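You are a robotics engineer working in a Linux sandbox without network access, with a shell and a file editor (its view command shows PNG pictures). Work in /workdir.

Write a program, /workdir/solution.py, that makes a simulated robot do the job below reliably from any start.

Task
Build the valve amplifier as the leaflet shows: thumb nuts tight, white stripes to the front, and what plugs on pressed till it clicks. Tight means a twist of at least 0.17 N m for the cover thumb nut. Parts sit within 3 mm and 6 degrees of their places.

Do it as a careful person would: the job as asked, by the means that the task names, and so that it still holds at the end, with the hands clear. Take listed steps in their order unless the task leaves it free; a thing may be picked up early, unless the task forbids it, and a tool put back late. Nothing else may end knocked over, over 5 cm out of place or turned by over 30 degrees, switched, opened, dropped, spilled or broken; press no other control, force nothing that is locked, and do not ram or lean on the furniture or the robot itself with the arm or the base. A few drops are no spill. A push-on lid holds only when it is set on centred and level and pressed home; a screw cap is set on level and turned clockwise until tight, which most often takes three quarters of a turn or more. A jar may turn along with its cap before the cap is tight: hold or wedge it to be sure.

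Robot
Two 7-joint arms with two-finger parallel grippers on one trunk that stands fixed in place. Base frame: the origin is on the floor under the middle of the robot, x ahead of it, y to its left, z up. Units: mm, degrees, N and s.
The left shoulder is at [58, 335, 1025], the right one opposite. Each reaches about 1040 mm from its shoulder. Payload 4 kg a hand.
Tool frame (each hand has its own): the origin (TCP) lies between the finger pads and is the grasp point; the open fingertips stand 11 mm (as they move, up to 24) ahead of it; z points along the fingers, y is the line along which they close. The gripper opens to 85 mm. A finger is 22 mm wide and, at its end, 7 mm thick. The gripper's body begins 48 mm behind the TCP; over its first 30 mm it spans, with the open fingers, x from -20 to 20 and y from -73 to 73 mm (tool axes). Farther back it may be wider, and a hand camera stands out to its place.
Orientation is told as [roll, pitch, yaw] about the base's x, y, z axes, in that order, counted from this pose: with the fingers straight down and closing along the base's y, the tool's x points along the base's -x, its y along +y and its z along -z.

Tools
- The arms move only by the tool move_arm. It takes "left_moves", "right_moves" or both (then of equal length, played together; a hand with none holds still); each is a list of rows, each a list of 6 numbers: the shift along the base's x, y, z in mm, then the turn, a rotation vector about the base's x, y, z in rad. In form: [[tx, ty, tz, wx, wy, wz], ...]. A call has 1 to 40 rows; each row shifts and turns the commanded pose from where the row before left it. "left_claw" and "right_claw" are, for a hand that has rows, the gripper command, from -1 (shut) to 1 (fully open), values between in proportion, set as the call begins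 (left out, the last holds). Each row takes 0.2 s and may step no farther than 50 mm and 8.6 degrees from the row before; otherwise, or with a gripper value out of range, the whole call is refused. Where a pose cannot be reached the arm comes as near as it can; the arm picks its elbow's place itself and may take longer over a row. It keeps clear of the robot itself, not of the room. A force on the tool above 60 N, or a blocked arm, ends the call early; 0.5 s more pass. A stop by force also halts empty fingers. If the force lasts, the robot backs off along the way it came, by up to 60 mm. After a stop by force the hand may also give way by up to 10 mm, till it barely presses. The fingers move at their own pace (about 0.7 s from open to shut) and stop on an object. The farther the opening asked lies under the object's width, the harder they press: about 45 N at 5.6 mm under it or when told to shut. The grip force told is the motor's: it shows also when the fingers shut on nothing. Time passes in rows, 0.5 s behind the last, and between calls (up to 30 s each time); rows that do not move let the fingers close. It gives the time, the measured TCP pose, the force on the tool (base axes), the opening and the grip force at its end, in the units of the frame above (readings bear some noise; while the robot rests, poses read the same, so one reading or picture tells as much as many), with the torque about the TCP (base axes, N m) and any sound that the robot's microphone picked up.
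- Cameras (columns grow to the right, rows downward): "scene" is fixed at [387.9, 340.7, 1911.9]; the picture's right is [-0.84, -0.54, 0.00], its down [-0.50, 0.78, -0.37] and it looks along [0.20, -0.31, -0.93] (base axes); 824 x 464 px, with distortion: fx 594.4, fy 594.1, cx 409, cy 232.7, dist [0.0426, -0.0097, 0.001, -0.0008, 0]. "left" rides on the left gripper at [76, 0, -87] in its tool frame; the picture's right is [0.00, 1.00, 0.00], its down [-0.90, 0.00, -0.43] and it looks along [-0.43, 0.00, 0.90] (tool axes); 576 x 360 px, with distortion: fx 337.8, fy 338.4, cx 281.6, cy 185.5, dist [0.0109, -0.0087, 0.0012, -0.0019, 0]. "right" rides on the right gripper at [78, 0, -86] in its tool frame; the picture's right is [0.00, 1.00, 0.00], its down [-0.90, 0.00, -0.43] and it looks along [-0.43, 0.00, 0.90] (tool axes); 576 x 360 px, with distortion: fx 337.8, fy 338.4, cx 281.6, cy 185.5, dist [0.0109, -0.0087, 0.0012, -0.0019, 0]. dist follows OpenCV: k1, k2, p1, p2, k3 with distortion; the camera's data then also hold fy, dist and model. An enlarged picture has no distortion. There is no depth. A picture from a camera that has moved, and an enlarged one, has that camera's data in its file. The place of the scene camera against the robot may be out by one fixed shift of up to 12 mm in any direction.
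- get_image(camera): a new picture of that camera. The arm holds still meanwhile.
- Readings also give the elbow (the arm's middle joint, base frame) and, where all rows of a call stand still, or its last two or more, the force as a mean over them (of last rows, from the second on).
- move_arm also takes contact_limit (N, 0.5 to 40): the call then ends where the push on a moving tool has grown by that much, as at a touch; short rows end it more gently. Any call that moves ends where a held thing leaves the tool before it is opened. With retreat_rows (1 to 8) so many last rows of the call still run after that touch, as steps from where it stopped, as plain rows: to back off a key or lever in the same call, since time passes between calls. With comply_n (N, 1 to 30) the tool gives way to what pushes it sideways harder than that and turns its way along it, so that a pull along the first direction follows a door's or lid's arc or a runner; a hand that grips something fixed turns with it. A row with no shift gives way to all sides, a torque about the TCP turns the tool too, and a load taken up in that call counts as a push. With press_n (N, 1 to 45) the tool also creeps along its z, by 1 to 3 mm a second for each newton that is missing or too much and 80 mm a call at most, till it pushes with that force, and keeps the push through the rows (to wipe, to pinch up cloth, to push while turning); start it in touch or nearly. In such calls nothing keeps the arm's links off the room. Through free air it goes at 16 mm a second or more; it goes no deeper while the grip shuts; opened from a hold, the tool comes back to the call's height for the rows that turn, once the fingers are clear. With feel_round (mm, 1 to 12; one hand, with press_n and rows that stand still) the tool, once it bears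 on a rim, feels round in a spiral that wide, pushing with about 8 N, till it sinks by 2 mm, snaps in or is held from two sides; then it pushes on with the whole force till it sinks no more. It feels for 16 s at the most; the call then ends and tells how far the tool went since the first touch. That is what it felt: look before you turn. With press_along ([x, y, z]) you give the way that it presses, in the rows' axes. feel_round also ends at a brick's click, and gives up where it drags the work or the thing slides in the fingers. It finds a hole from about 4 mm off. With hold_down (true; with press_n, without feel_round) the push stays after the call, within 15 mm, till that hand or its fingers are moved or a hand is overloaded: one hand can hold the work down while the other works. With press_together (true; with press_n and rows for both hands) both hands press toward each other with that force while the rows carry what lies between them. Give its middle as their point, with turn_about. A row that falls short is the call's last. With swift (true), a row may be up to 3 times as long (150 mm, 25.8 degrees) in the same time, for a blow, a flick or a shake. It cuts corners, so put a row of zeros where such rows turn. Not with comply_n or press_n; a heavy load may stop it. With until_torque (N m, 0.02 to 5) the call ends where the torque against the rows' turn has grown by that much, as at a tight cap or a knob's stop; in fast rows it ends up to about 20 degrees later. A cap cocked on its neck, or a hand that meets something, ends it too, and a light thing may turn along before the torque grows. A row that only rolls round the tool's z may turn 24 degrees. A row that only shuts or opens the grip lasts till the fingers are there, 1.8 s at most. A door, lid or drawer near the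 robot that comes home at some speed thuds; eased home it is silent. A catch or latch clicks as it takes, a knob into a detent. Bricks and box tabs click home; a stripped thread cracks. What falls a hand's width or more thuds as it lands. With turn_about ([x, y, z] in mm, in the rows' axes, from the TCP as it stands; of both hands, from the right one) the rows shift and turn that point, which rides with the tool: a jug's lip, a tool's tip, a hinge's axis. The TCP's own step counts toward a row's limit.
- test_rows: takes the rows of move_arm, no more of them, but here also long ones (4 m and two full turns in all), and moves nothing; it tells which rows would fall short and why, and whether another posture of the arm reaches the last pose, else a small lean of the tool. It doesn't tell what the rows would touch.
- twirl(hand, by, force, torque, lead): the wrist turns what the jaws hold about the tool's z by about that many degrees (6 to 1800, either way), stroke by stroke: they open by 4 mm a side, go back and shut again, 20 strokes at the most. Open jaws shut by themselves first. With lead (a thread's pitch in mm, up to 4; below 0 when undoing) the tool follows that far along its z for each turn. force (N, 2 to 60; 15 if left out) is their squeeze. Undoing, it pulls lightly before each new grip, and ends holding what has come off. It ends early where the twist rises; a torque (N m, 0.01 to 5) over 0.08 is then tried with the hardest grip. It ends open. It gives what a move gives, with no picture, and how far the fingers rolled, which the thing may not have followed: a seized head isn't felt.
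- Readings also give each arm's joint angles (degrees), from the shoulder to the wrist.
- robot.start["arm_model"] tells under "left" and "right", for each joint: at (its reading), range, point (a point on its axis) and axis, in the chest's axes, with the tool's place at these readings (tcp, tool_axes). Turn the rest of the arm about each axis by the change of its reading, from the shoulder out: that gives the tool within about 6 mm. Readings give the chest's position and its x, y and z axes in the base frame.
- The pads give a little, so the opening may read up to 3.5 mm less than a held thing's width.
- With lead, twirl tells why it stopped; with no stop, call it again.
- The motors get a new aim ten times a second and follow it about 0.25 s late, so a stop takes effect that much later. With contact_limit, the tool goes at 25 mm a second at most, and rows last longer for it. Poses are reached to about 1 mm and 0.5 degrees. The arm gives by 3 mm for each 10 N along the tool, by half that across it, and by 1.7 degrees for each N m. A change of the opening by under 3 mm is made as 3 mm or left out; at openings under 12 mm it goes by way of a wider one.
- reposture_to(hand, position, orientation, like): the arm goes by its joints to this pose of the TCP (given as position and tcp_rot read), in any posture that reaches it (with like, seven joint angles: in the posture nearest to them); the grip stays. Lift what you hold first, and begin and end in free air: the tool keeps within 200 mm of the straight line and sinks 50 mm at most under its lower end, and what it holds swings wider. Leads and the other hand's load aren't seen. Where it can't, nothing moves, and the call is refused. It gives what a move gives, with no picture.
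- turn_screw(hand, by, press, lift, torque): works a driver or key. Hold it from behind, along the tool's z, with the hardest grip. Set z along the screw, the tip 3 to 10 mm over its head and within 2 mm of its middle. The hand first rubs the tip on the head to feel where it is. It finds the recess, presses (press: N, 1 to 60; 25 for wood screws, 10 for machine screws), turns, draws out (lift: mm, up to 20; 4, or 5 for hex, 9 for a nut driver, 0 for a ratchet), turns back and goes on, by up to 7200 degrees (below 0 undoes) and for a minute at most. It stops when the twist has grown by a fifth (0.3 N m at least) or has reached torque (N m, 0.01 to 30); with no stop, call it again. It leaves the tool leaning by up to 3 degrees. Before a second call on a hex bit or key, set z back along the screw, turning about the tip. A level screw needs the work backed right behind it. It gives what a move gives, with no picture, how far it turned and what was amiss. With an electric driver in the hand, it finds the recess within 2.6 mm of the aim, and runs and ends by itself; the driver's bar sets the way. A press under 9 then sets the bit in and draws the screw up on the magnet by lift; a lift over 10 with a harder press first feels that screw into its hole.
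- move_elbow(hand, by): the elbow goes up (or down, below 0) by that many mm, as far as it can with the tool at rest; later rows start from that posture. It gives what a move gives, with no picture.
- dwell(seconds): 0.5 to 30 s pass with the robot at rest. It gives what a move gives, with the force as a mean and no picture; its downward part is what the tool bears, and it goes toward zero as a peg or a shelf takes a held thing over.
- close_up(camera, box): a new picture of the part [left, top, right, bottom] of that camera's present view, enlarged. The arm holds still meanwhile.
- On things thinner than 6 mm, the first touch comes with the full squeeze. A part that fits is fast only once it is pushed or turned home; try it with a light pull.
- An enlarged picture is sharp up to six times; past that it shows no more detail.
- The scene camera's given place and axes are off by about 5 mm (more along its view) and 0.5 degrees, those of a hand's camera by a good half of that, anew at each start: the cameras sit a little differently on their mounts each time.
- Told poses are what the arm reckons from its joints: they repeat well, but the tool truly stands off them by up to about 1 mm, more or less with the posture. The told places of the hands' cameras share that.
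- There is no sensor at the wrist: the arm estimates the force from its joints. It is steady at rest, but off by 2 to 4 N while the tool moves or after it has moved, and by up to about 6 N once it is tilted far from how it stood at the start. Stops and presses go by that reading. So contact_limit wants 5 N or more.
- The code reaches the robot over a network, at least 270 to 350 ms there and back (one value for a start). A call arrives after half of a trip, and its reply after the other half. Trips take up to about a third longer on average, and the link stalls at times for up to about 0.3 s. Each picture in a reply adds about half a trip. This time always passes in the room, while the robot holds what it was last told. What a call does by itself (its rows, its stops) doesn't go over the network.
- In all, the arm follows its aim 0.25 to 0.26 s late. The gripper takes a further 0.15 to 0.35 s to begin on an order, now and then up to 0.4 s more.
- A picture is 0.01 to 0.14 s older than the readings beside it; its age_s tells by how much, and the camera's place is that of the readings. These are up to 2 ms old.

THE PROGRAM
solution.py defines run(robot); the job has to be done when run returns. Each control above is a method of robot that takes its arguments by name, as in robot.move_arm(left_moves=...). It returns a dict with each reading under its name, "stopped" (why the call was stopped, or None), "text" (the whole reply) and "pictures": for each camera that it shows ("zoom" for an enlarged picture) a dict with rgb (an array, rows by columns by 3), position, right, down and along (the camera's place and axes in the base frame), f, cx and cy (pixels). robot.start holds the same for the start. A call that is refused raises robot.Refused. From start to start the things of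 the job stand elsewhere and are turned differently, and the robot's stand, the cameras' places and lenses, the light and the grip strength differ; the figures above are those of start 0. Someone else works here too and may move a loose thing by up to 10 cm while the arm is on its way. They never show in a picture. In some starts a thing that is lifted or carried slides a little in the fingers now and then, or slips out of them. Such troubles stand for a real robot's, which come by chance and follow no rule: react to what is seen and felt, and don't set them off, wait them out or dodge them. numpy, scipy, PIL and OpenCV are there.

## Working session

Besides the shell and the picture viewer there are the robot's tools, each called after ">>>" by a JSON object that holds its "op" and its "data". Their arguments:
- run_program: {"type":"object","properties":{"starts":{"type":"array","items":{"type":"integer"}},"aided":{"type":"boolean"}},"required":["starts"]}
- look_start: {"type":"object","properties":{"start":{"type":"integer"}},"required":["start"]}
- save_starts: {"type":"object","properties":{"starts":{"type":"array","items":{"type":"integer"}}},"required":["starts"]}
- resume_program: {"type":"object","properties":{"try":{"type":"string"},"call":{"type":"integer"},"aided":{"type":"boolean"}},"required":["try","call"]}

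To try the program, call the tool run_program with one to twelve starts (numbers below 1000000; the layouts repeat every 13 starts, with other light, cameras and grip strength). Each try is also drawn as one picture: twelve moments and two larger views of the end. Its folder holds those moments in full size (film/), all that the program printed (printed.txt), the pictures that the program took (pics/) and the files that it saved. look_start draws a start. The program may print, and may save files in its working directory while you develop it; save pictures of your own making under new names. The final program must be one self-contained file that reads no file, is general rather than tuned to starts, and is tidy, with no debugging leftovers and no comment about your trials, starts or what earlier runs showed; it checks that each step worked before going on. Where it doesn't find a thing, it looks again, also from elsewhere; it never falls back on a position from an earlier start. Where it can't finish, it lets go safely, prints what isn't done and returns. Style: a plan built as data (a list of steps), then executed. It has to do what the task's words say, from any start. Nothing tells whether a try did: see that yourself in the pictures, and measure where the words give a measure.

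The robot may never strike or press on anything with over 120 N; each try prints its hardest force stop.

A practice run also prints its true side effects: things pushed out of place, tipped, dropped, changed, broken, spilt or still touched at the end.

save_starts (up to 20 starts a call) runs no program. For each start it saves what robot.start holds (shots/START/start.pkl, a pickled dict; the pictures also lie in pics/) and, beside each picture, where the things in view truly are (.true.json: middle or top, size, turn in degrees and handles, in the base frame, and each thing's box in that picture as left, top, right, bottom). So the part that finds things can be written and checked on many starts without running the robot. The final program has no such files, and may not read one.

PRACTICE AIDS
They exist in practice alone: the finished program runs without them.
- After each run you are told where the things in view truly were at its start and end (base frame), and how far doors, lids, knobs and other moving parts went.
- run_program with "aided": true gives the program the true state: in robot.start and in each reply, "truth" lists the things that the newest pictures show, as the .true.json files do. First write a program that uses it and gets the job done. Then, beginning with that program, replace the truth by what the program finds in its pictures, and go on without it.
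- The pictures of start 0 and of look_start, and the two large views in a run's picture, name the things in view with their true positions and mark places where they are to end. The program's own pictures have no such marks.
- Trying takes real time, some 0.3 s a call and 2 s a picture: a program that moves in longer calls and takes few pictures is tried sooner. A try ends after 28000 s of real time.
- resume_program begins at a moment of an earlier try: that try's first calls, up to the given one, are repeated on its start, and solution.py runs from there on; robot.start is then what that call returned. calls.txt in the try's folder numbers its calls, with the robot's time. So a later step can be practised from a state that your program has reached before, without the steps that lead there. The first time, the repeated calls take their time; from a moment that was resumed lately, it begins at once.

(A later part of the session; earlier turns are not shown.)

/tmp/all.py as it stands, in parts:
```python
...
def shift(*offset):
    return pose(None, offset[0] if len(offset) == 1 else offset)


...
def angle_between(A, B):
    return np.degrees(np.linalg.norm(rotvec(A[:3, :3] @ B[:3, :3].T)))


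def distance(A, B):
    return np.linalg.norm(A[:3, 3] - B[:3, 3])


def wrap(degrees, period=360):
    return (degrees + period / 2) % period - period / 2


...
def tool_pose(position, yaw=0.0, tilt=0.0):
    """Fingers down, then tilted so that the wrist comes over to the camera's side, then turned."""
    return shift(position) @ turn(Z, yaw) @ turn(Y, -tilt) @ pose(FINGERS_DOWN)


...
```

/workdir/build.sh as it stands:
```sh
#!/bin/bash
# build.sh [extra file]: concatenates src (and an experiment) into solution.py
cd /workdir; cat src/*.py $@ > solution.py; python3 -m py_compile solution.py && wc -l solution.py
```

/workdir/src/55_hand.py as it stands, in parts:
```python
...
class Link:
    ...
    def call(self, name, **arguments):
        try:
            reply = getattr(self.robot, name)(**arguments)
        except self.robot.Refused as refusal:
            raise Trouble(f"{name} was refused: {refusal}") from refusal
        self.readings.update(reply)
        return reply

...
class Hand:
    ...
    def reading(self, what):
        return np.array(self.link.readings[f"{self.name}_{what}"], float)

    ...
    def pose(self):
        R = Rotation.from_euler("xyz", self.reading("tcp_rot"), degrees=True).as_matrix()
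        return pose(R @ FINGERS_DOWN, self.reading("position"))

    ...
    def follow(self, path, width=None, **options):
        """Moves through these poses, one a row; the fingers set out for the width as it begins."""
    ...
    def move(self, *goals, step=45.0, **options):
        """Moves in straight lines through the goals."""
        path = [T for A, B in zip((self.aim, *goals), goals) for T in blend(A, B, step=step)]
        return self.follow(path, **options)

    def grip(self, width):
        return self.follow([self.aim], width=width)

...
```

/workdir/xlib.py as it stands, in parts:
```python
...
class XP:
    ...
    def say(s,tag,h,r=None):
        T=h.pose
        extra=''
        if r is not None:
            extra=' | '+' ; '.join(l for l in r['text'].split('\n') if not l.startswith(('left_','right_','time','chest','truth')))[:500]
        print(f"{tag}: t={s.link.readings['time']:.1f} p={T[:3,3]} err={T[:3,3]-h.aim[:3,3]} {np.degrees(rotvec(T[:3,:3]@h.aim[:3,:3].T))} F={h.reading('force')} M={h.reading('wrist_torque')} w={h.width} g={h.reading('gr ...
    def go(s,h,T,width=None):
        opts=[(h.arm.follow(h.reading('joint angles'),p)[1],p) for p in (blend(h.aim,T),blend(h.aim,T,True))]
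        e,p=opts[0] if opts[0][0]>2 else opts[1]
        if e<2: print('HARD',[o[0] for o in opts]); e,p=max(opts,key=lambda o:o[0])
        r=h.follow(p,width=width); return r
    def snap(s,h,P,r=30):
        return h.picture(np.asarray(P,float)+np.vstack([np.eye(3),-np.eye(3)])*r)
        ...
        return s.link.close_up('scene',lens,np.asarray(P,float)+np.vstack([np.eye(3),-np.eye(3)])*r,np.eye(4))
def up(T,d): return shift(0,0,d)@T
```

```bash
cd /workdir && cut -c1-330 runs/010_start1/printed.txt | grep -v "690.0, -303" | head -80; cat runs/010_start1/calls.txt | head -30 | cut -c1-150
```

```text
<class 'list'>
hover: t=14.1 p=[ 742.8 -279.2  877.8] err=[-2.2 -2.2  1.8] [ 0.  -0.   0.2] F=[-0.8  0.4  0. ] M=[-0.21 -0.11  0.02] w=85.3 g=0.1 | right joints allow a turn about the tool's z of: [50.0, -350.0]
down: t=15.8 p=[ 748.7 -284.2  812.6] err=[ 3.7 -7.2 16.6] [-0.83 -1.94 -0.08] F=[ 0.  -3.6 16.1] M=[-0.51 -0.5  -0.07] w=86.0 g=1.6 | right joints allow a turn about the tool's z of: [60.0, -360.0]
settle: t=17.3 p=[ 748.6 -284.   812.5] err=[ 3.6 -7.  16.5] [-0.99 -2.04 -0.14] F=[-0.2 -3.4 15.6] M=[-0.49 -0.52 -0.04] w=86.0 g=1.4 | right joints allow a turn about the tool's z of: [60.0, -360.0]
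grip: t=19.2 p=[ 742.6 -278.9  797.6] err=[-2.4 -1.9  1.6] [-0.13  0.03 -0.13] F=[-0.9  0.8 -0.5] M=[-0.13 -0.18  0.09] w=45.6 g=0.1 | right joints allow a turn about the tool's z of: [60.0, -360.0]
lift: t=20.7 p=[ 742.6 -278.7  927.3] err=[-2.4 -1.7  1.3] [-0.27  0.07 -0.15] F=[-1.  -0.6 -0.1] M=[ 0.02 -0.14  0.19] w=45.2 g=0.1 | right joints allow a turn about the tool's z of: [50.0, -350.0]
   truth {'name': 'transformer cover', 'centre': [789.0, -267.0, 785.0], 'yaw': -62.0, 'tilt': 0, 'foot_top_z': [761.0, 810.0]}
   truth {'name': 'transformer cover', 'centre': [784.0, -387.0, 785.0], 'yaw': -73.0, 'tilt': 0, 'foot_top_z': [761.0, 810.0]}
   truth {'name': 'cover thumb nut', 'centre': [690.0, -235.0, 768.0], 'yaw': -90.0, 'tilt': 0, 'foot_top_z': [761.0, 775.0]}
HARD [np.float64(-8.44924651515214), -90.0]
over: t=23.1 p=[ 759.3 -138.6  927.6] err=[-2.7 -0.6  1.6] [-0.29 -0.   -0.08] F=[ 0.  -0.6  0.7] M=[-0.01  0.01  0.06] w=45.2 g=0.0 | right joints allow a turn about the tool's z of: [0.0, -360.0]
near: t=25.8 p=[ 759.5 -139.3  894.8] err=[-2.5 -1.3  0.8] [-0.1   0.1   0.07] F=[-0.1  0.  -0.4] M=[-0.08 -0.05  0.06] w=45.2 g=0.0 | right joints allow a turn about the tool's z of: [0.0, -360.0]
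   truth {'name': 'transformer cover', 'centre': [789.0, -267.0, 785.0], 'yaw': -62.0, 'tilt': 0, 'foot_top_z': [761.0, 810.0]}
   truth {'name': 'transformer cover', 'centre': [784.0, -387.0, 785.0], 'yaw': -73.0, 'tilt': 0, 'foot_top_z': [761.0, 810.0]}
   truth {'name': 'cover thumb nut', 'centre': [690.0, -235.0, 768.0], 'yaw': -90.0, 'tilt': 0, 'foot_top_z': [761.0, 775.0]}
in: t=28.9 p=[ 760.  -139.   868.3] err=[0. 0. 0.] [0. 0. 0.] F=[-0.7  0.7 -4.6] M=[-0.06 -0.14  0.06] w=45.9 g=3.2 | right joints allow a turn about the tool's z of: [0.0, -360.0] ; stopped in row 8 (right hand): the force on the tool changed by as much as was asked; the commanded pose now lies on the row's line, as far along a
zero: t=30.4 p=[ 760.1 -139.2  870. ] err=[ 0.1 -0.2  1.7] [ 0.1  -0.1   0.03] F=[-1.6  0.6 -4.8] M=[-0.19 -0.2   0.  ] w=45.9 g=3.5 | right joints allow a turn about the tool's z of: [0.0, -360.0]
   truth {'name': 'transformer cover', 'centre': [789.0, -267.0, 785.0], 'yaw': -62.0, 'tilt': 0, 'foot_top_z': [761.0, 810.0]}
   truth {'name': 'transformer cover', 'centre': [784.0, -387.0, 785.0], 'yaw': -73.0, 'tilt': 0, 'foot_top_z': [761.0, 810.0]}
   truth {'name': 'cover thumb nut', 'centre': [690.0, -235.0, 768.0], 'yaw': -90.0, 'tilt': 0, 'foot_top_z': [761.0, 775.0]}
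open: t=32.7 p=[ 759.3 -139.6  871.5] err=[-0.7 -0.6  3.2] [ 0.1  -0.1   0.03] F=[-0.9  0.  -0.1] M=[-0.21 -0.16  0.07] w=74.8 g=0.0 | right joints allow a turn about the tool's z of: [0.0, -360.0]
up: t=34.0 p=[ 759.1 -139.6  961.3] err=[-0.9 -0.6  3. ] [0.  0.1 0. ] F=[-0.9  1.1 -1.2] M=[-0.32 -0.18  0.06] w=74.8 g=0.0 | right joints allow a turn about the tool's z of: [0.0, -360.0]
   truth {'name': 'transformer cover', 'centre': [789.0, -267.0, 785.0], 'yaw': -62.0, 'tilt': 0, 'foot_top_z': [761.0, 810.0]}
   truth {'name': 'transformer cover', 'centre': [784.0, -387.0, 785.0], 'yaw': -73.0, 'tilt': 0, 'foot_top_z': [761.0, 810.0]}
   truth {'name': 'cover thumb nut', 'centre': [690.0, -235.0, 768.0], 'yaw': -90.0, 'tilt': 0, 'foot_top_z': [761.0, 775.0]}
hover: t=36.9 p=[ 689.4 -235.   868.8] err=[-0.6  0.   3.8] [ 0.29 -0.2   0.18] F=[-0.7 -0.3 -0.5] M=[-0.09 -0.18  0.06] w=40.1 g=0.0 | right joints allow a turn about the tool's z of: [30.0, -360.0]
down: t=38.6 p=[ 690.  -235.8  787.6] err=[ 0.  -0.8  2.6] [ 0. -0.  0.] F=[-2.1 -0.6 -0.8] M=[-0.07 -0.15  0.04] w=40.1 g=0.1 | right joints allow a turn about the tool's z of: [30.0, -360.0]
grip: t=40.2 p=[ 689.8 -235.6  789. ] err=[-0.2 -0.6  4. ] [ 0. -0.  0.] F=[-0.8 -0.9 -0.3] M=[-0.18  0.07  0.15] w=24.1 g=53.6 | right joints allow a turn about the tool's z of: [30.0, -360.0]
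lift: t=41.7 p=[ 689.  -235.6  918.5] err=[-1.  -0.6  3.5] [ 0.  -0.   0.1] F=[-0.3 -1.2 -0.2] M=[ 0.09 -0.23  0.06] w=24.1 g=53.2 | right joints allow a turn about the tool's z of: [20.0, -360.0]
   truth {'name': 'cover thumb nut', 'centre': [690.0, -235.0, 898.0], 'yaw': -90.0, 'tilt': 0, 'foot_top_z': [891.0, 905.0]}
over: t=45.1 p=[ 762.4 -138.9  911.8] err=[ 0.4 -0.9  2.8] [-0.03  0.28  0.15] F=[ 0.4 -0.9  0.2] M=[-0.11  0.13  0.03] w=24.1 g=52.9 | right joints allow a turn about the tool's z of: [50.0, -310.0]
settle: t=46.6 p=[ 762.  -138.4  912.1] err=[ 0.  -0.4  3.1] [-0.09  0.2   0.03] F=[ 0.6 -0.4  0.2] M=[-0.06 -0.01  0.01] w=24.1 g=52.3 | right joints allow a turn about the tool's z of: [50.0, -310.0]
   truth {'name': 'cover thumb nut', 'centre': [762.0, -138.0, 891.0], 'yaw': -40.0, 'tilt': 0, 'foot_top_z': [884.0, 898.0]}
in: t=50.7 p=[ 762.  -139.   893.9] err=[0. 0. 0.] [0. 0. 0.] F=[ 0.1 -1.5  0. ] M=[ 0.23 -0.08  0.12] w=24.1 g=53.3 | right joints allow a turn about the tool's z of: [50.0, -310.0] ; stopped in row 11 (right hand): the force on the tool changed by as much as was asked; the commanded pose now lies on the row's line, as far alon
zero: t=52.3 p=[ 762.  -138.9  893.9] err=[0.  0.1 0. ] [-0.06 -0.07 -0.03] F=[ 2.  -2.1 -0.3] M=[ 0.24 -0.11  0.14] w=24.1 g=53.1 | right joints allow a turn about the tool's z of: [50.0, -310.0]
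   truth {'name': 'cover thumb nut', 'centre': [762.0, -138.0, 873.0], 'yaw': -40.0, 'tilt': 0, 'foot_top_z': [866.0, 880.0]}
turn: t=56.7 p=[ 762.1 -139.5  893.8] err=[ 1.09 -1.6  -0.1 ] [-0.09 -0.18 39.7 ] F=[ 4.5 -2.   0.6] M=[ 0.11  0.16 -0.02] w=24.1 g=53.2 | right hand out of reach, approached as far as the arm can: row 8 (row 8: joint 7 at its end (1 is at the shoulder); short by 0.0 mm and 8.0 degrees) ; right joints allow a turn about the tool
 open: t=58.9 p=[ 762.1 -139.5  893.8] err=[ 1.09 -1.6  -0.1 ] [-0.09 -0.18 39.5 ] F=[ 0.2 -0.1  1.4] M=[-0.12  0.1  -0.07] w=36.0 g=0.0 | right joints allow a turn about the tool's z of: [0.0, -350.0]
   truth {'name': 'cover thumb nut', 'centre': [762.0, -138.0, 873.0], 'yaw': -96.0, 'tilt': 0, 'foot_top_z': [866.0, 880.0]}
 back: t=62.9 p=[ 761.9 -139.2  893.6] err=[-0.1 -0.2 -0.3] [-0.1  -0.28 40.02] F=[-0.3 -1.4  2.1] M=[ 0.02 -0.1   0.09] w=36.0 g=0.1 | right joints allow a turn about the tool's z of: [80.0, -270.0]
 grip: t=64.6 p=[ 762.1 -138.9  894. ] err=[0.1 0.1 0.1] [-0.01 -0.31 40.02] F=[-0.4 -1.3  2.4] M=[ 0.   -0.1   0.06] w=24.8 g=53.2 | right joints allow a turn about the tool's z of: [80.0, -270.0]
turn: t=67.8 p=[ 761.7 -139.4  893.4] err=[ 0.69 -1.5  -0.5 ] [-0.36 -0.28 39.85] F=[ 3.3  0.2 -0.5] M=[-0.08 -0.03  0.09] w=24.1 g=52.6 | right joints allow a turn about the tool's z of: [0.0, -350.0]
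 open: t=69.3 p=[ 761.  -138.7  893.3] err=[-0.01 -0.8  -0.6 ] [-0.31 -0.42 40.37] F=[-0.2  0.3 -1.5] M=[-0.17 -0.05  0.15] w=36.0 g=0.1 | right joints allow a turn about the tool's z of: [0.0, -350.0]
   truth {'name': 'cover thumb nut', 'centre': [762.0, -138.0, 873.0], 'yaw': 173.0, 'tilt': 0, 'foot_top_z': [866.0, 880.0]}
 back: t=73.2 p=[ 761.6 -138.4  893.2] err=[-0.4  0.6 -0.7] [-0.1  -0.28 40.42] F=[-0.9 -0.9  0.4] M=[ 0.17 -0.14  0.13] w=36.0 g=0.0 | right joints allow a turn about the tool's z of: [80.0, -270.0]
 grip: t=74.9 p=[ 762.1 -139.   894.4] err=[0.1 0.  0.5] [-0.04 -0.41 40.3 ] F=[ 0.4 -0.2  1.1] M=[ 0.06 -0.15 -0.01] w=25.2 g=52.2 | right joints allow a turn about the tool's z of: [80.0, -270.0]
turn: t=78.2 p=[ 761.9 -139.2  893.8] err=[ 0.89 -1.3  -0.1 ] [-0.49 -0.1  39.9 ] F=[ 1.5 -0.6 -0.3] M=[-0.24 -0.02  0.04] w=24.1 g=52.6 | right joints allow a turn about the tool's z of: [0.0, -350.0]
 open: t=79.7 p=[ 761.3 -138.1  893.6] err=[ 0.29 -0.2  -0.3 ] [-0.44 -0.01 40.1 ] F=[ 0.   0.6 -1.3] M=[-0.33  0.05  0.01] w=36.0 g=0.1 | right joints allow a turn about the tool's z of: [0.0, -350.0]
   truth {'name': 'cover thumb nut', 'centre': [762.0, -138.0, 872.0], 'yaw': 83.0, 'tilt': 0, 'foot_top_z': [865.0, 879.0]}
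 back: t=83.6 p=[ 761.7 -139.5  893.5] err=[-0.3 -0.5 -0.4] [-0.07 -0.5  40.27] F=[-1.4 -1.1  0.1] M=[ 0.26 -0.19  0.01] w=36.0 g=0.0 | right joints allow a turn about the tool's z of: [80.0, -270.0]
 grip: t=85.3 p=[ 762.  -139.7  894.4] err=[ 0.  -0.7  0.5] [-0.11 -0.59 40.05] F=[-2.1 -1.4  0.9] M=[ 0.28 -0.13 -0.01] w=24.8 g=53.3 | right joints allow a turn about the tool's z of: [80.0, -270.0]
turn: t=88.6 p=[ 761.3 -139.3  893.7] err=[ 0.29 -1.4  -0.2 ] [-0.36 -0.05 40.02] F=[-0.7 -1.6  0.2] M=[ 0.09 -0.25 -0.01] w=24.1 g=52.5 | right joints allow a turn about the tool's z of: [0.0, -350.0]
 open: t=89.9 p=[ 762.1 -138.4  893.8] err=[ 1.09 -0.5  -0.1 ] [-0.36 -0.05 40.12] F=[-0.2 -1.4  0.3] M=[ 0.08 -0.09  0.03] w=36.0 g=0.2 | right joints allow a turn about the tool's z of: [0.0, -350.0]
   truth {'name': 'cover thumb nut', 'centre': [762.0, -138.0, 872.0], 'yaw': -7.0, 'tilt': 0, 'foot_top_z': [865.0, 879.0]}
 back: t=94.0 p=[ 763.  -140.8  893.9] err=[ 1.  -1.8  0. ] [ 0.03 -0.22 40.05] F=[ 0.2 -1.8 -1.1] M=[0.23 0.15 0.15] w=36.0 g=0.1 | right joints allow a turn about the tool's z of: [80.0, -270.0]
 grip: t=95.8 p=[ 762.2 -140.2  894.2] err=[ 0.2 -1.2  0.3] [ 0.06 -0.13 40.07] F=[-2.6 -0.5 -0.3] M=[-0.01  0.06  0.2 ] w=24.8 g=52.4 | right joints allow a turn about the tool's z of: [80.0, -270.0]
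turn: t=99.2 p=[ 761.  -139.1  893.8] err=[-0.01 -1.2  -0.1 ] [-0.13  0.18 40.05] F=[-4.  -0.1 -0.6] M=[-0.21  0.   -0.03] w=24.1 g=53.4 | right joints allow a turn about the tool's z of: [0.0, -350.0]
 open: t=101.1 p=[ 761.  -139.1  893.9] err=[-0.01 -1.2   0.  ] [-0.18  0.09 40.05] F=[ 0.2  1.1 -0.6] M=[-0.18 -0.06 -0.05] w=36.0 g=0.0 | right joints allow a turn about the tool's z of: [0.0, -350.0]
   truth {'name': 'cover thumb nut', 'centre': [762.0, -138.0, 872.0], 'yaw': -97.0, 'tilt': 0, 'foot_top_z': [865.0, 879.0]}
 back: t=105.4 p=[ 763.1 -140.3  894.3] err=[ 1.1 -1.3  0.4] [ 0.13 -0.25 40.25] F=[-0.2 -0.3  0.8] M=[-0.01 -0.19  0.21] w=36.0 g=0.0 | right joints allow a turn about the tool's z of: [80.0, -270.0]
 grip: t=107.2 p=[ 762.2 -139.6  893.9] err=[ 0.2 -0.6  0. ] [ 0.16 -0.16 40.17] F=[-3.1 -0.8  0.8] M=[-0.05 -0.15 -0.17] w=24.8 g=52.9 | right joints allow a turn about the tool's z of: [80.0, -270.0]
turn: t=108.8 p=[ 762.  -139.9  893.7] err=[0. 0. 0.] [0. 0. 0.] F=[-0.8 -0.3  0.8] M=[-0.02 -0.07  0.02] w=24.1 g=52.6 | right joints allow a turn about the tool's z of: [70.0, -270.0] ; stopped in row 3 (right hand): the torque grew by the amount asked; the commanded pose is now the measured one
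 open: t=110.5 p=[ 762.  -140.   893.7] err=[ 0.  -0.1  0. ] [0. 0. 0.] F=[-0.4 -0.5  0.2] M=[ 0.02 -0.1   0.01] w=36.0 g=0.1 | right joints allow a turn about the tool's z of: [70.0, -270.0]
   truth {'name': 'cover thumb nut', 'centre': [762.0, -138.0, 872.0], 'yaw': -107.0, 'tilt': 0, 'foot_top_z': [865.0, 879.0]}
 back: t=112.6 p=[ 762.2 -139.9  893.6] err=[ 0.2 -0.9 -0.3] [ 0.29 -0.12 -0.17] F=[-0.6 -0.1  0.7] M=[-0.07 -0.15  0.01] w=36.0 g=0.0 | right joints allow a turn about the tool's z of: [50.0, -290.0]
 grip: t=114.1 p=[ 762.  -139.3  893.9] err=[ 0.  -0.3  0. ] [ 0.29 -0.12  0.03] F=[-1.2  0.6 -0.3] M=[-0.16 -0.24  0.05] w=25.8 g=52.9 | right joints allow a turn about the tool's z of: [50.0, -290.0]
turn: t=116.5 p=[ 761.9 -139.3  893.7] err=[ 0.89 -1.4  -0.2 ] [-0.09 -0.18 39.7 ] F=[ 1.  -1.2  0.4] M=[-0.22 -0.13  0.1 ] w=25.8 g=52.7 | right hand out of reach, approached as far as the arm can: row 8 (row 8: joint 7 at its end (1 is at the shoulder); short by 0.0 mm and 8.0 degrees) ; right joints allow a turn about the too
 open: t=118.1 p=[ 761.3 -138.6  893.9] err=[ 0.29 -0.7   0.  ] [-0.09 -0.18 40.2 ] F=[-0.4  0.3 -0.9] M=[-0.17 -0.16 -0.06] w=35.7 g=0.0 | right joints allow a turn about the tool's z of: [0.0, -350.0]
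   truth {'name': 'cover thumb nut', 'centre': [762.0, -138.0, 872.0], 'yaw': -163.0, 'tilt': 0, 'foot_top_z': [865.0, 879.0]}
 back: t=121.9 p=[ 762.7 -139.9  893.6] err=[ 0.7 -0.9 -0.3] [ 0.06 -0.13 40.17] F=[-1.8 -1.9  0.4] M=[ 0.14 -0.21 -0.1 ] w=35.7 g=0.0 | right joints allow a turn about the tool's z of: [80.0, -270.0]
 grip: t=123.4 p=[ 762.2 -139.6  894.7] err=[ 0.2 -0.6  0.8] [ 0.29 -0.1  40.  ] F=[-4.  -1.9  0.6] M=[ 0.17 -0.22  0.  ] w=25.8 g=52.8 | right joints allow a turn about the tool's z of: [80.0, -270.0]
turn: t=126.7 p=[ 761.2 -139.4  893.9] err=[ 0.19 -1.5   0.  ] [-0.09 -0.18 40.1 ] F=[-2.2  0.2 -0.7] M=[-0.28 -0.34 -0.12] w=25.5 g=52.7 | right joints allow a turn about the tool's z of: [0.0, -350.0]
 open: t=128.2 p=[ 761.7 -138.7  894.1] err=[ 0.69 -0.8   0.2 ] [-0.09 -0.18 40.1 ] F=[-1.6 -0.5 -1. ] M=[-0.13 -0.34  0.15] w=36.4 g=0.1 | right joints allow a turn about the tool's z of: [0.0, -350.0]
   truth {'name': 'cover thumb nut', 'centre': [762.0, -138.0, 871.0], 'yaw': 101.0, 'tilt': 0, 'foot_top_z': [864.0, 878.0]}
 back: t=132.2 p=[ 762.6 -139.3  894.2] err=[ 0.6 -0.3  0.3] [ 0.1  -0.03 40.2 ] F=[-0.1 -1.6  0.9] M=[0.12 0.05 0.12] w=36.4 g=0.0 | right joints allow a turn about the tool's z of: [80.0, -270.0]
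 grip: t=133.7 p=[ 762.3 -139.8  893.9] err=[ 0.3 -0.8  0. ] [ 0.13  0.06 40.13] F=[-0.4 -2.   1.1] M=[0.12 0.28 0.25] w=25.2 g=52.8 | right joints allow a turn about the tool's z of: [80.0, -270.0]
 open: t=135.1 p=[ 763.1 -140.7  893.8] err=[ 1.1 -1.7 -0.1] [ 0.13  0.06 40.23] F=[ 0.  -0.8  1.7] M=[-0.1   0.    0.22] w=36.0 g=0.1 | right joints allow a turn about the tool's z of: [80.0, -270.0]
up: t=136.7 p=[ 761.1 -140.4  917.5] err=[ -0.9  -1.4 -66.4] [ 0.03 -0.22 40.05] F=[-0.5 -0.7  0.4] M=[ 0.17 -0.09  0.05] w=36.0 g=0.1 | right hand out of reach, approached as far as the arm can: row 1 (row 1: joint 4 at its end (1 is at the shoulder); short by 21.0 mm and 0.0 degrees) ; right joints allow a turn about the tool'
1 4.0 s move_arm
2 13.0 s move_arm
3 14.1 s move_arm
4 15.8 s move_arm
5 17.3 s move_arm
6 19.2 s move_arm
7 20.7 s move_arm
8 21.1 s get_image
9 23.1 s move_arm
10 23.4 s close_up
11 25.8 s move_arm
12 26.2 s get_image
13 28.9 s move_arm
14 30.4 s move_arm
15 30.8 s get_image
16 32.7 s move_arm
17 34.0 s move_arm
18 34.4 s get_image
19 35.0 s close_up
20 36.9 s move_arm
21 38.6 s move_arm
22 40.2 s move_arm
23 41.7 s move_arm
24 42.1 s close_up
25 42.6 s get_image
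26 45.1 s move_arm
27 46.6 s move_arm
28 46.9 s close_up
29 47.5 s get_image
30 50.7 s move_arm
```

View /workdir/runs/010_start1/film.png

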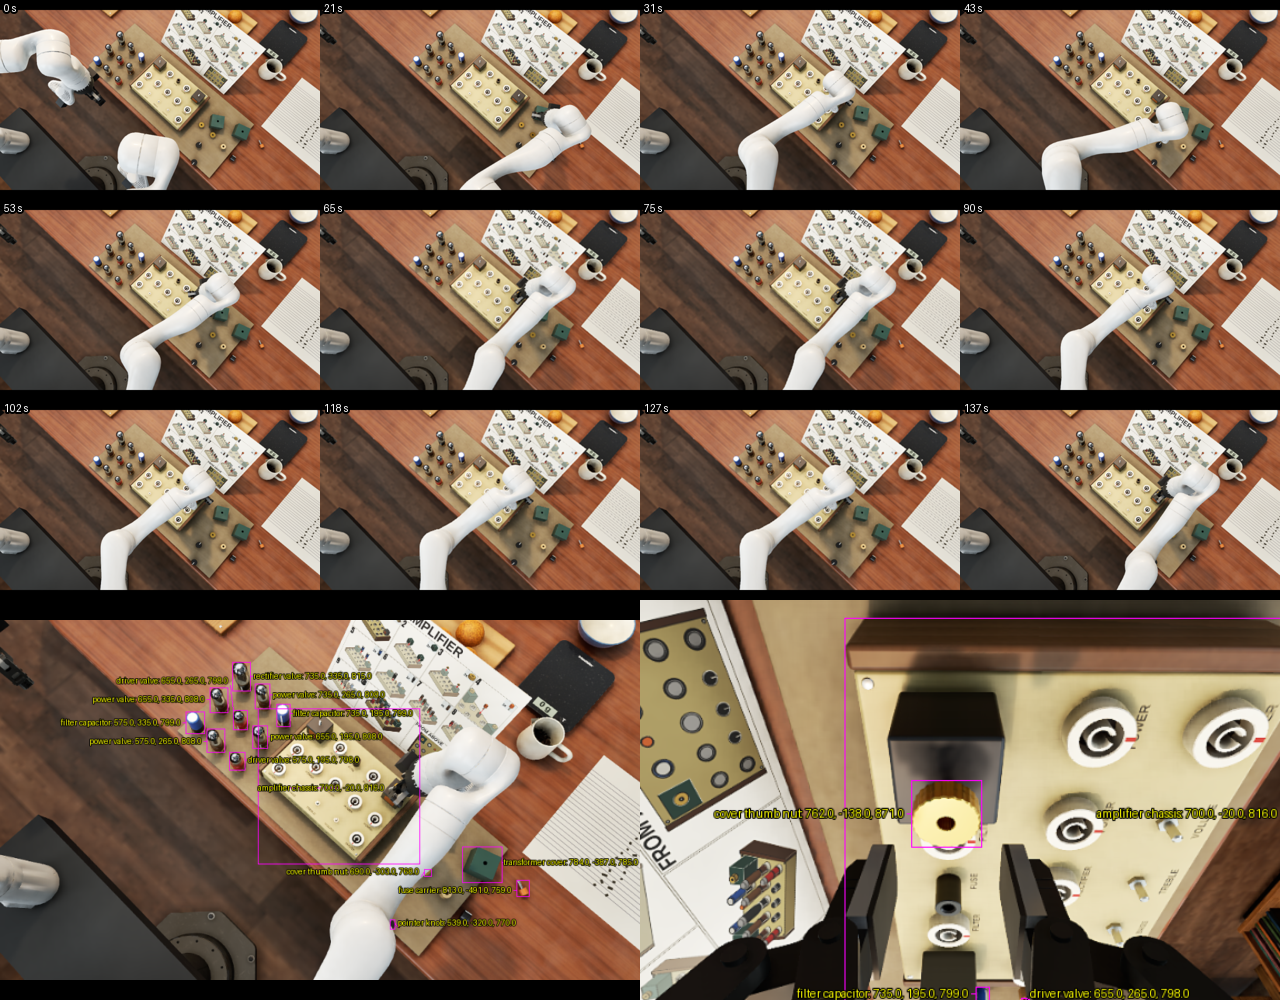

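```bash
cd /workdir
python3 - <<'EOF'
s=open('/workdir/xlib.py').read()
s=s.replace("def up(T,d)","""    def arrive(s,h,T,width=None):
        r=s.go(h,T,width)
        for _ in range(3):
            if distance(h.pose,T)<0.9 and angle_between(h.pose,T)<.6: break
            h.aim=h.pose; r=h.move(T)
        return r
    def near(s,name,P):
        r=s.link.call('get_image',camera='scene'); out=[t for t in r['truth'] if name in t['name']]
        for cam in ('left','right'):
            if not out or min(np.linalg.norm(np.array(t['centre'][:2])-P[:2]) for t in out)>60:
                out+=[t for t in s.link.call('get_image',camera=cam)['truth'] if name in t['name']]
        t=min(out,key=lambda t:np.linalg.norm(np.array(t['centre'][:2])-P[:2])); print('   truth',t['name'],t['centre'],t['yaw'],t['tilt'],t['foot_top_z']); return t
def up(T,d)""")
s=s.replace("""extra=' | '+' ; '.join(l for l in r['text'].split('\\n') if not l.startswith(('left_','right_','time','chest','truth')))[:500]""","""extra=' | '+' ; '.join(l for l in r['text'].split('\\n') if not l.startswith(('left_','right_','time','chest','truth','left joints allow','right joints allow')))[:400]""")
open('/workdir/xlib.py','w').write(s)
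EOF
cat > e3.py <<'EOF'
def run(robot):
    x=XP(robot); h=x.H['right']; L=x.H['left']
    L.move(tool_pose((380,520,1080)))
    # cover, camera on the far side
    x.arrive(h,tool_pose((745,-277,876),212,-15),85)
    t=x.near('cover',np.array([745,-277]))
    G=tool_pose((*t['centre'][:2],810-14),180+wrap(t['yaw']-20,90)+20,-15)
    x.say('hover',h,x.arrive(h,up(G,60),85))
    x.say('down',h,h.move(G,step=20,contact_limit=10))
    x.say('grip',h,h.grip(45))
    x.say('lift',h,h.move(up(G,130)))
    x.near('cover',G[:2,3])
    P=tool_pose((762,-138,860-14),180,-15)
    x.say('over',h,x.arrive(h,up(P,70)))
    x.snap(h,[762,-138,860],60)
    x.near('cover',P[:2,3])
    x.say('in',h,h.move(up(P,-3),step=5,contact_limit=8))
    r=h.follow([h.aim]*3); x.say('zero',h,r); print(r['text'][:1500])
    x.near('cover',P[:2,3])
    x.say('open',h,h.grip(75))
    x.say('up',h,h.move(up(h.aim,60)))
    x.near('cover',P[:2,3])
    x.snap(h,[762,-138,860],40)
    # nut
    x.arrive(h,tool_pose((690,-235,870),200,-6),40)
    t=x.near('nut',np.array([690,-235]))
    G=tool_pose((*t['centre'][:2],775+10),200,-6)
    x.say('hover',h,x.arrive(h,up(G,40),40))
    x.say('down',h,h.move(G,step=20,contact_limit=10))
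    x.say('grip',h,h.grip(0))
    x.say('lift',h,h.move(up(G,120)))
    P=tool_pose((762,-138,860+24),196,-6)
    x.say('over',h,x.arrive(h,up(P,18)))
    x.snap(h,h.pose[:3,3],30)
    x.near('nut',P[:2,3])
    x.say('in',h,h.move(up(P,-3),step=2,contact_limit=6))
    x.near('nut',P[:2,3])
    for k in range(4):
        r=x.link.call('twirl',hand='right',by=900,torque=0.25,lead=1.0); h.aim=h.pose; x.say('twirl',h,r); print(h.reading('joint angles'))
        t=x.near('nut',P[:2,3])
        if t['foot_top_z'][0]<=860: break
    x.say(' open',h,h.grip(40))
    x.say('up',h,h.move(shift(-30,0,50)@h.aim))
    x.snap(h,[762,-138,860],40)
    h.move(tool_pose((450,-450,1050),180))
    # capacitor
    h=L
    x.arrive(h,tool_pose((575,335,900),-25,20),50)
    t=x.near('capacitor',np.array([575,335]))
    G=tool_pose((*t['centre'][:2],776+45),t['yaw']+90,20)
    x.say('hover',h,x.arrive(h,up(G,50),50))
    x.say('down',h,h.move(G,step=20,contact_limit=10))
    x.say('grip',h,h.grip(0))
    x.say('lift',h,h.move(up(G,130)))
    x.snap(h,h.pose[:3,3]-[0,0,20],50)
    P=tool_pose((762,32,823+45),0,20)
    x.say('over',h,x.arrive(h,up(P,80)))
    x.say('over',h,x.arrive(h,up(P,17)))
    x.snap(h,[762,32,835],40)
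    x.near('capacitor',P[:2,3])
    x.say('in',h,h.move(up(P,-3),step=2,contact_limit=6))
    x.near('capacitor',P[:2,3])
    for f in (10,20,30,40):
        x.say('press',h,h.follow([h.aim]*5,press_n=f,press_along=[0,0,-1]))
        x.near('capacitor',P[:2,3])
    x.snap(h,[762,32,835],40)
    x.say(' open',h,h.grip(45))
    x.say('up',h,h.move(up(h.aim,70)))
    x.snap(h,[762,32,835],40)
EOF
./build.sh xlib.py e3.py
```

```text
779 solution.py
```

>>> {"op": "run_program", "data": {"starts": [1], "aided": true}}

```text
start 1: the program ran to its end; ended at 312 s after 78 calls; force stops 0; side effects: none; picture: runs/011_start1/film.png
truly, at the start (base frame, mm): amplifier chassis middle [700.0, -20.0, 816.0], turned -90.0 degrees; transformer cover middle [745.0, -277.0, 785.0], turned -58.0 degrees; transformer cover middle [784.0, -387.0, 785.0], turned -73.0 degrees; rectifier valve middle [735.0, 335.0, 815.0], turned -65.0 degrees; power valve middle [575.0, 265.0, 808.0], turned -120.0 degrees; power valve middle [655.0, 335.0, 808.0], turned -80.0 degrees; power valve middle [655.0, 195.0, 808.0], turned -50.0 degrees; power valve middle [735.0, 265.0, 808.0], turned -105.0 degrees; driver valve middle [575.0, 195.0, 798.0], turned -125.0 degrees; driver valve middle [655.0, 265.0, 798.0], turned -70.0 degrees; filter capacitor middle [735.0, 195.0, 799.0], turned -60.0 degrees; filter capacitor middle [575.0, 335.0, 799.0], turned -115.0 degrees; cover thumb nut middle [690.0, -235.0, 768.0], turned -90.0 degrees; cover thumb nut middle [690.0, -303.0, 768.0], turned -90.0 degrees; fuse carrier middle [813.0, -491.0, 759.0], turned 154.0 degrees; pointer knob middle [539.0, -320.0, 770.0], turned -92.0 degrees
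truly, at the end (base frame, mm): amplifier chassis middle [700.0, -20.0, 816.0], turned -90.0 degrees; transformer cover middle [760.0, -140.0, 835.0], turned -90.0 degrees; transformer cover middle [784.0, -387.0, 785.0], turned -73.0 degrees; rectifier valve middle [735.0, 335.0, 815.0], turned -65.0 degrees; power valve middle [575.0, 265.0, 808.0], turned -120.0 degrees; power valve middle [655.0, 335.0, 808.0], turned -80.0 degrees; power valve middle [655.0, 195.0, 808.0], turned -50.0 degrees; power valve middle [735.0, 265.0, 808.0], turned -105.0 degrees; driver valve middle [575.0, 195.0, 798.0], turned -125.0 degrees; driver valve middle [655.0, 265.0, 798.0], turned -70.0 degrees; filter capacitor middle [735.0, 195.0, 799.0], turned -60.0 degrees; filter capacitor middle [851.0, -11.0, 776.0], turned 78.0 degrees; cover thumb nut middle [762.0, -138.0, 867.0], turned -50.0 degrees; cover thumb nut middle [690.0, -303.0, 768.0], turned -90.0 degrees; fuse carrier middle [813.0, -491.0, 759.0], turned 154.0 degrees; pointer knob middle [539.0, -320.0, 770.0], turned -92.0 degrees
8.9 p=[575.3 335.3 821.2] err=[0.3 0.3 0.2] [-0.17 -0.36 -0.4 ] F=[-1.2  1.3  1.2] M=[-0.3  -0.18  0.15] w=29.9 g=53.1 | 
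lift: t=280.4 p=[575.6 335.7 951.6] err=[0.6 0.7 0.6] [-0.   -0.22 -0.37] F=[-0.4 -0.2 -1.2] M=[-0.08 -0.09 -0.17] w=29.9 g=52.7 | 
HARD [np.float64(-26.460744865685314), -90.0]
over: t=288.3 p=[749.8  51.8 948. ] err=[-12.2  19.8   0. ] [-0.19 -0.2  -2.07] F=[0.  0.9 0.7] M=[-0.22  0.18 -0.03] w=29.6 g=52.8 | left hand out of reach, approached as far as the arm can: row 1 (row 1: joint 7 at its end (1 is at the shoulder); short by 23.0 mm and 2.0 degrees)
HARD [np.float64(-7.1514348962038525), -90.0]
over: t=293.2 p=[754.4  41.3 885. ] err=[-7.6  9.3  0. ] [-0.  -0.2 -1.4] F=[-0.2  0.2 -0.5] M=[0.02 0.15 0.02] w=29.6 g=52.7 | left hand out of reach, approached as far as the arm can: row 1 (row 1: joint 7 at its end (1 is at the shoulder); short by 12.0 mm and 2.0 degrees)
   truth filter capacitor [753.0, 41.0, 863.0] -83.0 0 [827.0, 899.0]
in: t=296.5 p=[754.4  41.6 880.2] err=[0. 0. 0.] [0. 0. 0.] F=[0.4 0.8 0.5] M=[-0.14  0.29 -0.02] w=29.6 g=52.2 | stopped in row 6 (left hand): the force on the tool changed by as much as was asked; the commanded pose now lies on the row's line, as far along as the tool got
   truth filter capacitor [753.0, 42.0, 859.0] -83.0 0 [823.0, 894.0]
press: t=299.0 p=[754.4  41.7 880.2] err=[0. 0. 0.] [0. 0. 0.] F=[-1.2  1.1  9.3] M=[-0.09  0.39 -0.04] w=29.6 g=52.6 | 
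   truth filter capacitor [753.0, 42.0, 859.0] -83.0 0 [823.0, 894.0]
press: t=301.4 p=[754.3  41.8 880.2] err=[0. 0. 0.] [0. 0. 0.] F=[-3.6  1.7 19.6] M=[-0.05  0.57 -0.03] w=29.6 g=52.5 | 
   truth filter capacitor [753.0, 42.0, 859.0] -83.0 0 [823.0, 894.0]
press: t=303.9 p=[754.5  41.8 880.2] err=[0. 0. 0.] [0. 0. 0.] F=[-6.1  2.3 28.7] M=[ 0.01  0.67 -0.02] w=29.6 g=53.5 | 
   truth filter capacitor [753.0, 42.0, 859.0] -83.0 0 [823.0, 894.0]
press: t=306.4 p=[755.5  41.7 880.2] err=[0. 0. 0.] [0. 0. 0.] F=[-6.   2.6 38.3] M=[-0.04  0.58 -0.09] w=29.6 g=52.3 | 
   truth filter capacitor [755.0, 42.0, 859.0] -83.0 2 [822.0, 895.0]
 open: t=310.1 p=[756.9  41.6 880. ] err=[ 1.4 -0.1 -0.2] [-0.09  0.   -0.04] F=[ 0.8  1.  -0.7] M=[-0.16  0.2  -0.08] w=45.2 g=0.1 | 
up: t=311.3 p=[753.7  40.9 893.7] err=[ -1.8  -0.8 -56.5] [ 0.49  0.99 -0.42] F=[0.9 0.7 0.1] M=[-0.21  0.06 -0.05] w=45.2 g=0.1 | left hand out of reach, approached as far as the arm can: row 2 (row 2: joint 7 at its end (1 is at the shoulder); short by 22.0 mm and 0.0 degrees)
```

```bash
cd /workdir; cut -c1-520 runs/011_start1/printed.txt
```

```text
   truth transformer cover [745.0, -277.0, 785.0] -58.0 0 [761.0, 810.0]
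hover: t=12.6 p=[ 745.  -277.1  855.3] err=[ 0.  -0.1 -0.7] [-0.05  0.08  0.1 ] F=[-0.2 -0.5 -0.2] M=[ 0.05 -0.06  0.09] w=85.3 g=0.0 | 
down: t=16.0 p=[ 744.6 -277.2  795.3] err=[-0.4 -0.2 -0.7] [-0.05  0.08  0.1 ] F=[0.2 0.3 0.5] M=[-0.02  0.11  0.12] w=85.3 g=0.0 | 
grip: t=17.9 p=[ 744.6 -277.2  795.6] err=[-0.4 -0.2 -0.4] [-0.05  0.08 -0.4 ] F=[-0.1 -0.2  0.5] M=[ 0.   -0.03  0.1 ] w=56.1 g=51.6 | 
lift: t=19.3 p=[ 744.1 -276.9  924.5] err=[-0.9  0.1 -1.5] [-0.02  0.22 -0.37] F=[-0.8 -1.2 -2.2] M=[ 0.12 -0.12  0.16] w=56.1 g=51.9 | 
   truth transformer cover [744.0, -277.0, 915.0] -58.0 0 [891.0, 940.0]
over: t=22.8 p=[ 761.2 -137.6  915.9] err=[-0.8  0.4 -0.1] [-0.  -0.2 -0.1] F=[-1.  -1.  -1.8] M=[ 0.05 -0.18  0.01] w=56.1 g=51.6 | 
   truth transformer cover [761.0, -138.0, 906.0] -90.0 0 [881.0, 931.0]
in: t=28.1 p=[ 762.6 -137.7  849.1] err=[0. 0. 0.] [0. 0. 0.] F=[-1.4  0.  -0.1] M=[-0.13 -0.29  0.27] w=56.1 g=52.1 | stopped in row 15 (right hand): the force on the tool changed by as much as was asked; the commanded pose now lies on the row's line, as far along as the tool got
zero: t=29.5 p=[ 762.7 -137.7  849.1] err=[0.1 0.  0. ] [-0.  -0.1  0. ] F=[-1.2  0.1 -0.5] M=[-0.12 -0.33  0.25] w=56.1 g=52.0 | 
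time: 29.5
left_position: [381.0, 518.6, 1080.9]
left_tcp_rot: [0.0, 0.0, 0.0]
left_force: [0.1, 0.7, 1.6]
left_mean force: [0.06, 0.67, 1.68]
left_wrist_torque: [-0.27, 0.03, 0.08]
left_width: 85.3
left_grasp_force: 0.0
left_joint angles: [-84.8, 32.4, -89.9, 89.2, 32.4, 90.6, 175.4]
left_elbow: [67.9, 549.8, 1383.9]
right_position: [762.7, -137.7, 849.1]
right_tcp_rot: [0.0, 14.8, 180.0]
right_force: [-1.2, 0.1, -0.5]
right_mean force: [-1.22, 0.19, -0.39]
right_wrist_torque: [-0.12, -0.33, 0.25]
right_width: 56.1
right_grasp_force: 52.0
right_joint angles: [20.8, 57.6, 10.0, 51.5, -5.1, 57.1, -14.3]
right_elbow: [395.0, -208.9, 1249.1]
right joints allow a turn about the tool's z of: [180.0, -210.0]
chest position: [-0.1, -0.0, 1024.8]
chest axes: [[1.0, 0.0, 0.0], [0.0, 1.0, 0.0], [0.0, 0.0, 1.0]]
   truth transformer cover [763.0, -137.0, 836.0] -90.0 0 [811.0, 860.0]
open: t=31.6 p=[ 762.3 -137.9  848.9] err=[-0.3 -0.2 -0.2] [0. 0. 0.] F=[-1.5  0.2 -1.3] M=[-0.12 -0.35  0.02] w=75.1 g=0.0 | 
up: t=32.8 p=[ 761.2 -138.2  908.5] err=[-1.4 -0.5 -0.6] [-0.   0.  -0.1] F=[ 0.3  0.5 -0.8] M=[-0.18 -0.02 -0.05] w=75.1 g=0.1 | 
   truth transformer cover [762.0, -137.0, 835.0] -90.0 0 [811.0, 860.0]
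   truth cover thumb nut [690.0, -235.0, 768.0] -90.0 0 [761.0, 775.0]
hover: t=39.6 p=[ 690.2 -234.6  825.7] err=[0.2 0.4 0.7] [-0.28 -0.1   0.07] F=[-1.7  0.3  0.3] M=[-0.13 -0.2   0.06] w=40.1 g=0.1 | 
down: t=42.1 p=[ 690.7 -234.6  785.5] err=[0.7 0.4 0.5] [-0.22  0.03 -0.02] F=[-0.2  0.1 -0.2] M=[-0.24 -0.08  0.26] w=40.1 g=0.1 | 
grip: t=43.9 p=[ 690.7 -234.4  785.8] err=[0.7 0.6 0.8] [-0.19 -0.07 -0.02] F=[-0.6  0.3  0.8] M=[-0.23 -0.13  0.24] w=25.8 g=52.9 | 
lift: t=45.3 p=[ 689.9 -234.6  905.7] err=[-0.1  0.4  0.7] [-0.31 -0.01  0.07] F=[-0.9 -0.2 -1. ] M=[-0.02 -0.2   0.01] w=25.8 g=52.8 | 
over: t=47.0 p=[ 762.6 -137.5  902. ] err=[0.6 0.5 0. ] [ 0.12 -0.07  0.21] F=[-1.  -0.5 -2.2] M=[-0.09 -0.11  0.14] w=25.8 g=52.9 | 
   truth cover thumb nut [761.0, -138.0, 885.0] -94.0 0 [878.0, 892.0]
in: t=50.5 p=[ 762.8 -138.7  890.7] err=[0. 0. 0.] [0. 0. 0.] F=[ 0.  -1.4  0.3] M=[-0.11 -0.05  0.07] w=25.8 g=52.7 | stopped in row 8 (right hand): the force on the tool changed by as much as was asked; the commanded pose now lies on the row's line, as far along as the tool got
   truth cover thumb nut [762.0, -138.0, 873.0] -94.0 0 [866.0, 880.0]
twirl: t=114.7 p=[ 761.  -138.8  885.4] err=[0. 0. 0.] [0. 0. 0.] F=[0.4 0.7 0.5] M=[-0.11 -0.05  0.02] w=38.8 g=0.2 | fingers rolled: 880.0 ; strokes: 6
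[  19.2   65.2   19.5   27.   -17.9   83.6 -155.3]
   truth cover thumb nut [762.0, -138.0, 870.0] 79.0 0 [863.0, 877.0]
twirl: t=176.8 p=[ 760.4 -139.4  885.9] err=[0. 0. 0.] [0. 0. 0.] F=[ 0.5 -0.4  0.2] M=[-0.11  0.13  0.14] w=35.7 g=0.1 | fingers rolled: 720.0 ; strokes: 5
[  18.5   66.    17.1   24.6  -15.5   85.3 -156.9]
   truth cover thumb nut [762.0, -138.0, 868.0] 79.0 0 [861.0, 875.0]
twirl: t=250.5 p=[ 759.5 -139.6  884.9] err=[0. 0. 0.] [0. 0. 0.] F=[-0.6 -0.2 -0.5] M=[ 0.01 -0.19  0.11] w=36.0 g=0.0 | fingers rolled: 480.0 ; strokes: 8
[  26.7   71.    68.1   26.5  -63.    92.8 -176.5]
   truth cover thumb nut [762.0, -138.0, 867.0] -50.0 0 [860.0, 874.0]
 open: t=252.5 p=[ 759.4 -139.6  884.8] err=[-0.1  0.  -0.1] [0. 0. 0.] F=[-0.5 -0.1 -0.6] M=[ 0.01 -0.18  0.11] w=40.1 g=0.1 | 
up: t=253.8 p=[ 729.3 -139.4  934. ] err=[-0.2  0.2 -0.9] [ 0.01 -0.1   0.  ] F=[-1.8  0.3 -1.1] M=[ 0.05 -0.27  0.09] w=40.1 g=0.1 | 
   truth filter capacitor [575.0, 335.0, 799.0] -115.0 0 [764.0, 835.0]
hover: t=274.3 p=[575.4 334.5 871.5] err=[ 0.4 -0.5  0.5] [ 0.3  -0.03  0.  ] F=[-0.3  0.2 -0.2] M=[-0.03 -0.12  0.03] w=50.3 g=0.0 | 
down: t=277.2 p=[575.8 334.8 821.4] err=[ 0.8 -0.2  0.4] [-0.09 -0.4  -0.37] F=[-1.1  1.5  0.9] M=[-0.37 -0.15  0.15] w=50.3 g=0.0 | 
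grip: t=278.9 p=[575.3 335.3 821.2] err=[0.3 0.3 0.2] [-0.17 -0.36 -0.4 ] F=[-1.2  1.3  1.2] M=[-0.3  -0.18  0.15] w=29.9 g=53.1 | 
lift: t=280.4 p=[575.6 335.7 951.6] err=[0.6 0.7 0.6] [-0.   -0.22 -0.37] F=[-0.4 -0.2 -1.2] M=[-0.08 -0.09 -0.17] w=29.9 g=52.7 | 
HARD [np.float64(-26.460744865685314), -90.0]
over: t=288.3 p=[749.8  51.8 948. ] err=[-12.2  19.8   0. ] [-0.19 -0.2  -2.07] F=[0.  0.9 0.7] M=[-0.22  0.18 -0.03] w=29.6 g=52.8 | left hand out of reach, approached as far as the arm can: row 1 (row 1: joint 7 at its end (1 is at the shoulder); short by 23.0 mm and 2.0 degrees)
HARD [np.float64(-7.1514348962038525), -90.0]
over: t=293.2 p=[754.4  41.3 885. ] err=[-7.6  9.3  0. ] [-0.  -0.2 -1.4] F=[-0.2  0.2 -0.5] M=[0.02 0.15 0.02] w=29.6 g=52.7 | left hand out of reach, approached as far as the arm can: row 1 (row 1: joint 7 at its end (1 is at the shoulder); short by 12.0 mm and 2.0 degrees)
   truth filter capacitor [753.0, 41.0, 863.0] -83.0 0 [827.0, 899.0]
in: t=296.5 p=[754.4  41.6 880.2] err=[0. 0. 0.] [0. 0. 0.] F=[0.4 0.8 0.5] M=[-0.14  0.29 -0.02] w=29.6 g=52.2 | stopped in row 6 (left hand): the force on the tool changed by as much as was asked; the commanded pose now lies on the row's line, as far along as the tool got
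   truth filter capacitor [753.0, 42.0, 859.0] -83.0 0 [823.0, 894.0]
press: t=299.0 p=[754.4  41.7 880.2] err=[0. 0. 0.] [0. 0. 0.] F=[-1.2  1.1  9.3] M=[-0.09  0.39 -0.04] w=29.6 g=52.6 | 
   truth filter capacitor [753.0, 42.0, 859.0] -83.0 0 [823.0, 894.0]
press: t=301.4 p=[754.3  41.8 880.2] err=[0. 0. 0.] [0. 0. 0.] F=[-3.6  1.7 19.6] M=[-0.05  0.57 -0.03] w=29.6 g=52.5 | 
   truth filter capacitor [753.0, 42.0, 859.0] -83.0 0 [823.0, 894.0]
press: t=303.9 p=[754.5  41.8 880.2] err=[0. 0. 0.] [0. 0. 0.] F=[-6.1  2.3 28.7] M=[ 0.01  0.67 -0.02] w=29.6 g=53.5 | 
   truth filter capacitor [753.0, 42.0, 859.0] -83.0 0 [823.0, 894.0]
press: t=306.4 p=[755.5  41.7 880.2] err=[0. 0. 0.] [0. 0. 0.] F=[-6.   2.6 38.3] M=[-0.04  0.58 -0.09] w=29.6 g=52.3 | 
   truth filter capacitor [755.0, 42.0, 859.0] -83.0 2 [822.0, 895.0]
 open: t=310.1 p=[756.9  41.6 880. ] err=[ 1.4 -0.1 -0.2] [-0.09  0.   -0.04] F=[ 0.8  1.  -0.7] M=[-0.16  0.2  -0.08] w=45.2 g=0.1 | 
up: t=311.3 p=[753.7  40.9 893.7] err=[ -1.8  -0.8 -56.5] [ 0.49  0.99 -0.42] F=[0.9 0.7 0.1] M=[-0.21  0.06 -0.05] w=45.2 g=0.1 | left hand out of reach, approached as far as the arm can: row 2 (row 2: joint 7 at its end (1 is at the shoulder); short by 22.0 mm and 0.0 degrees)
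```

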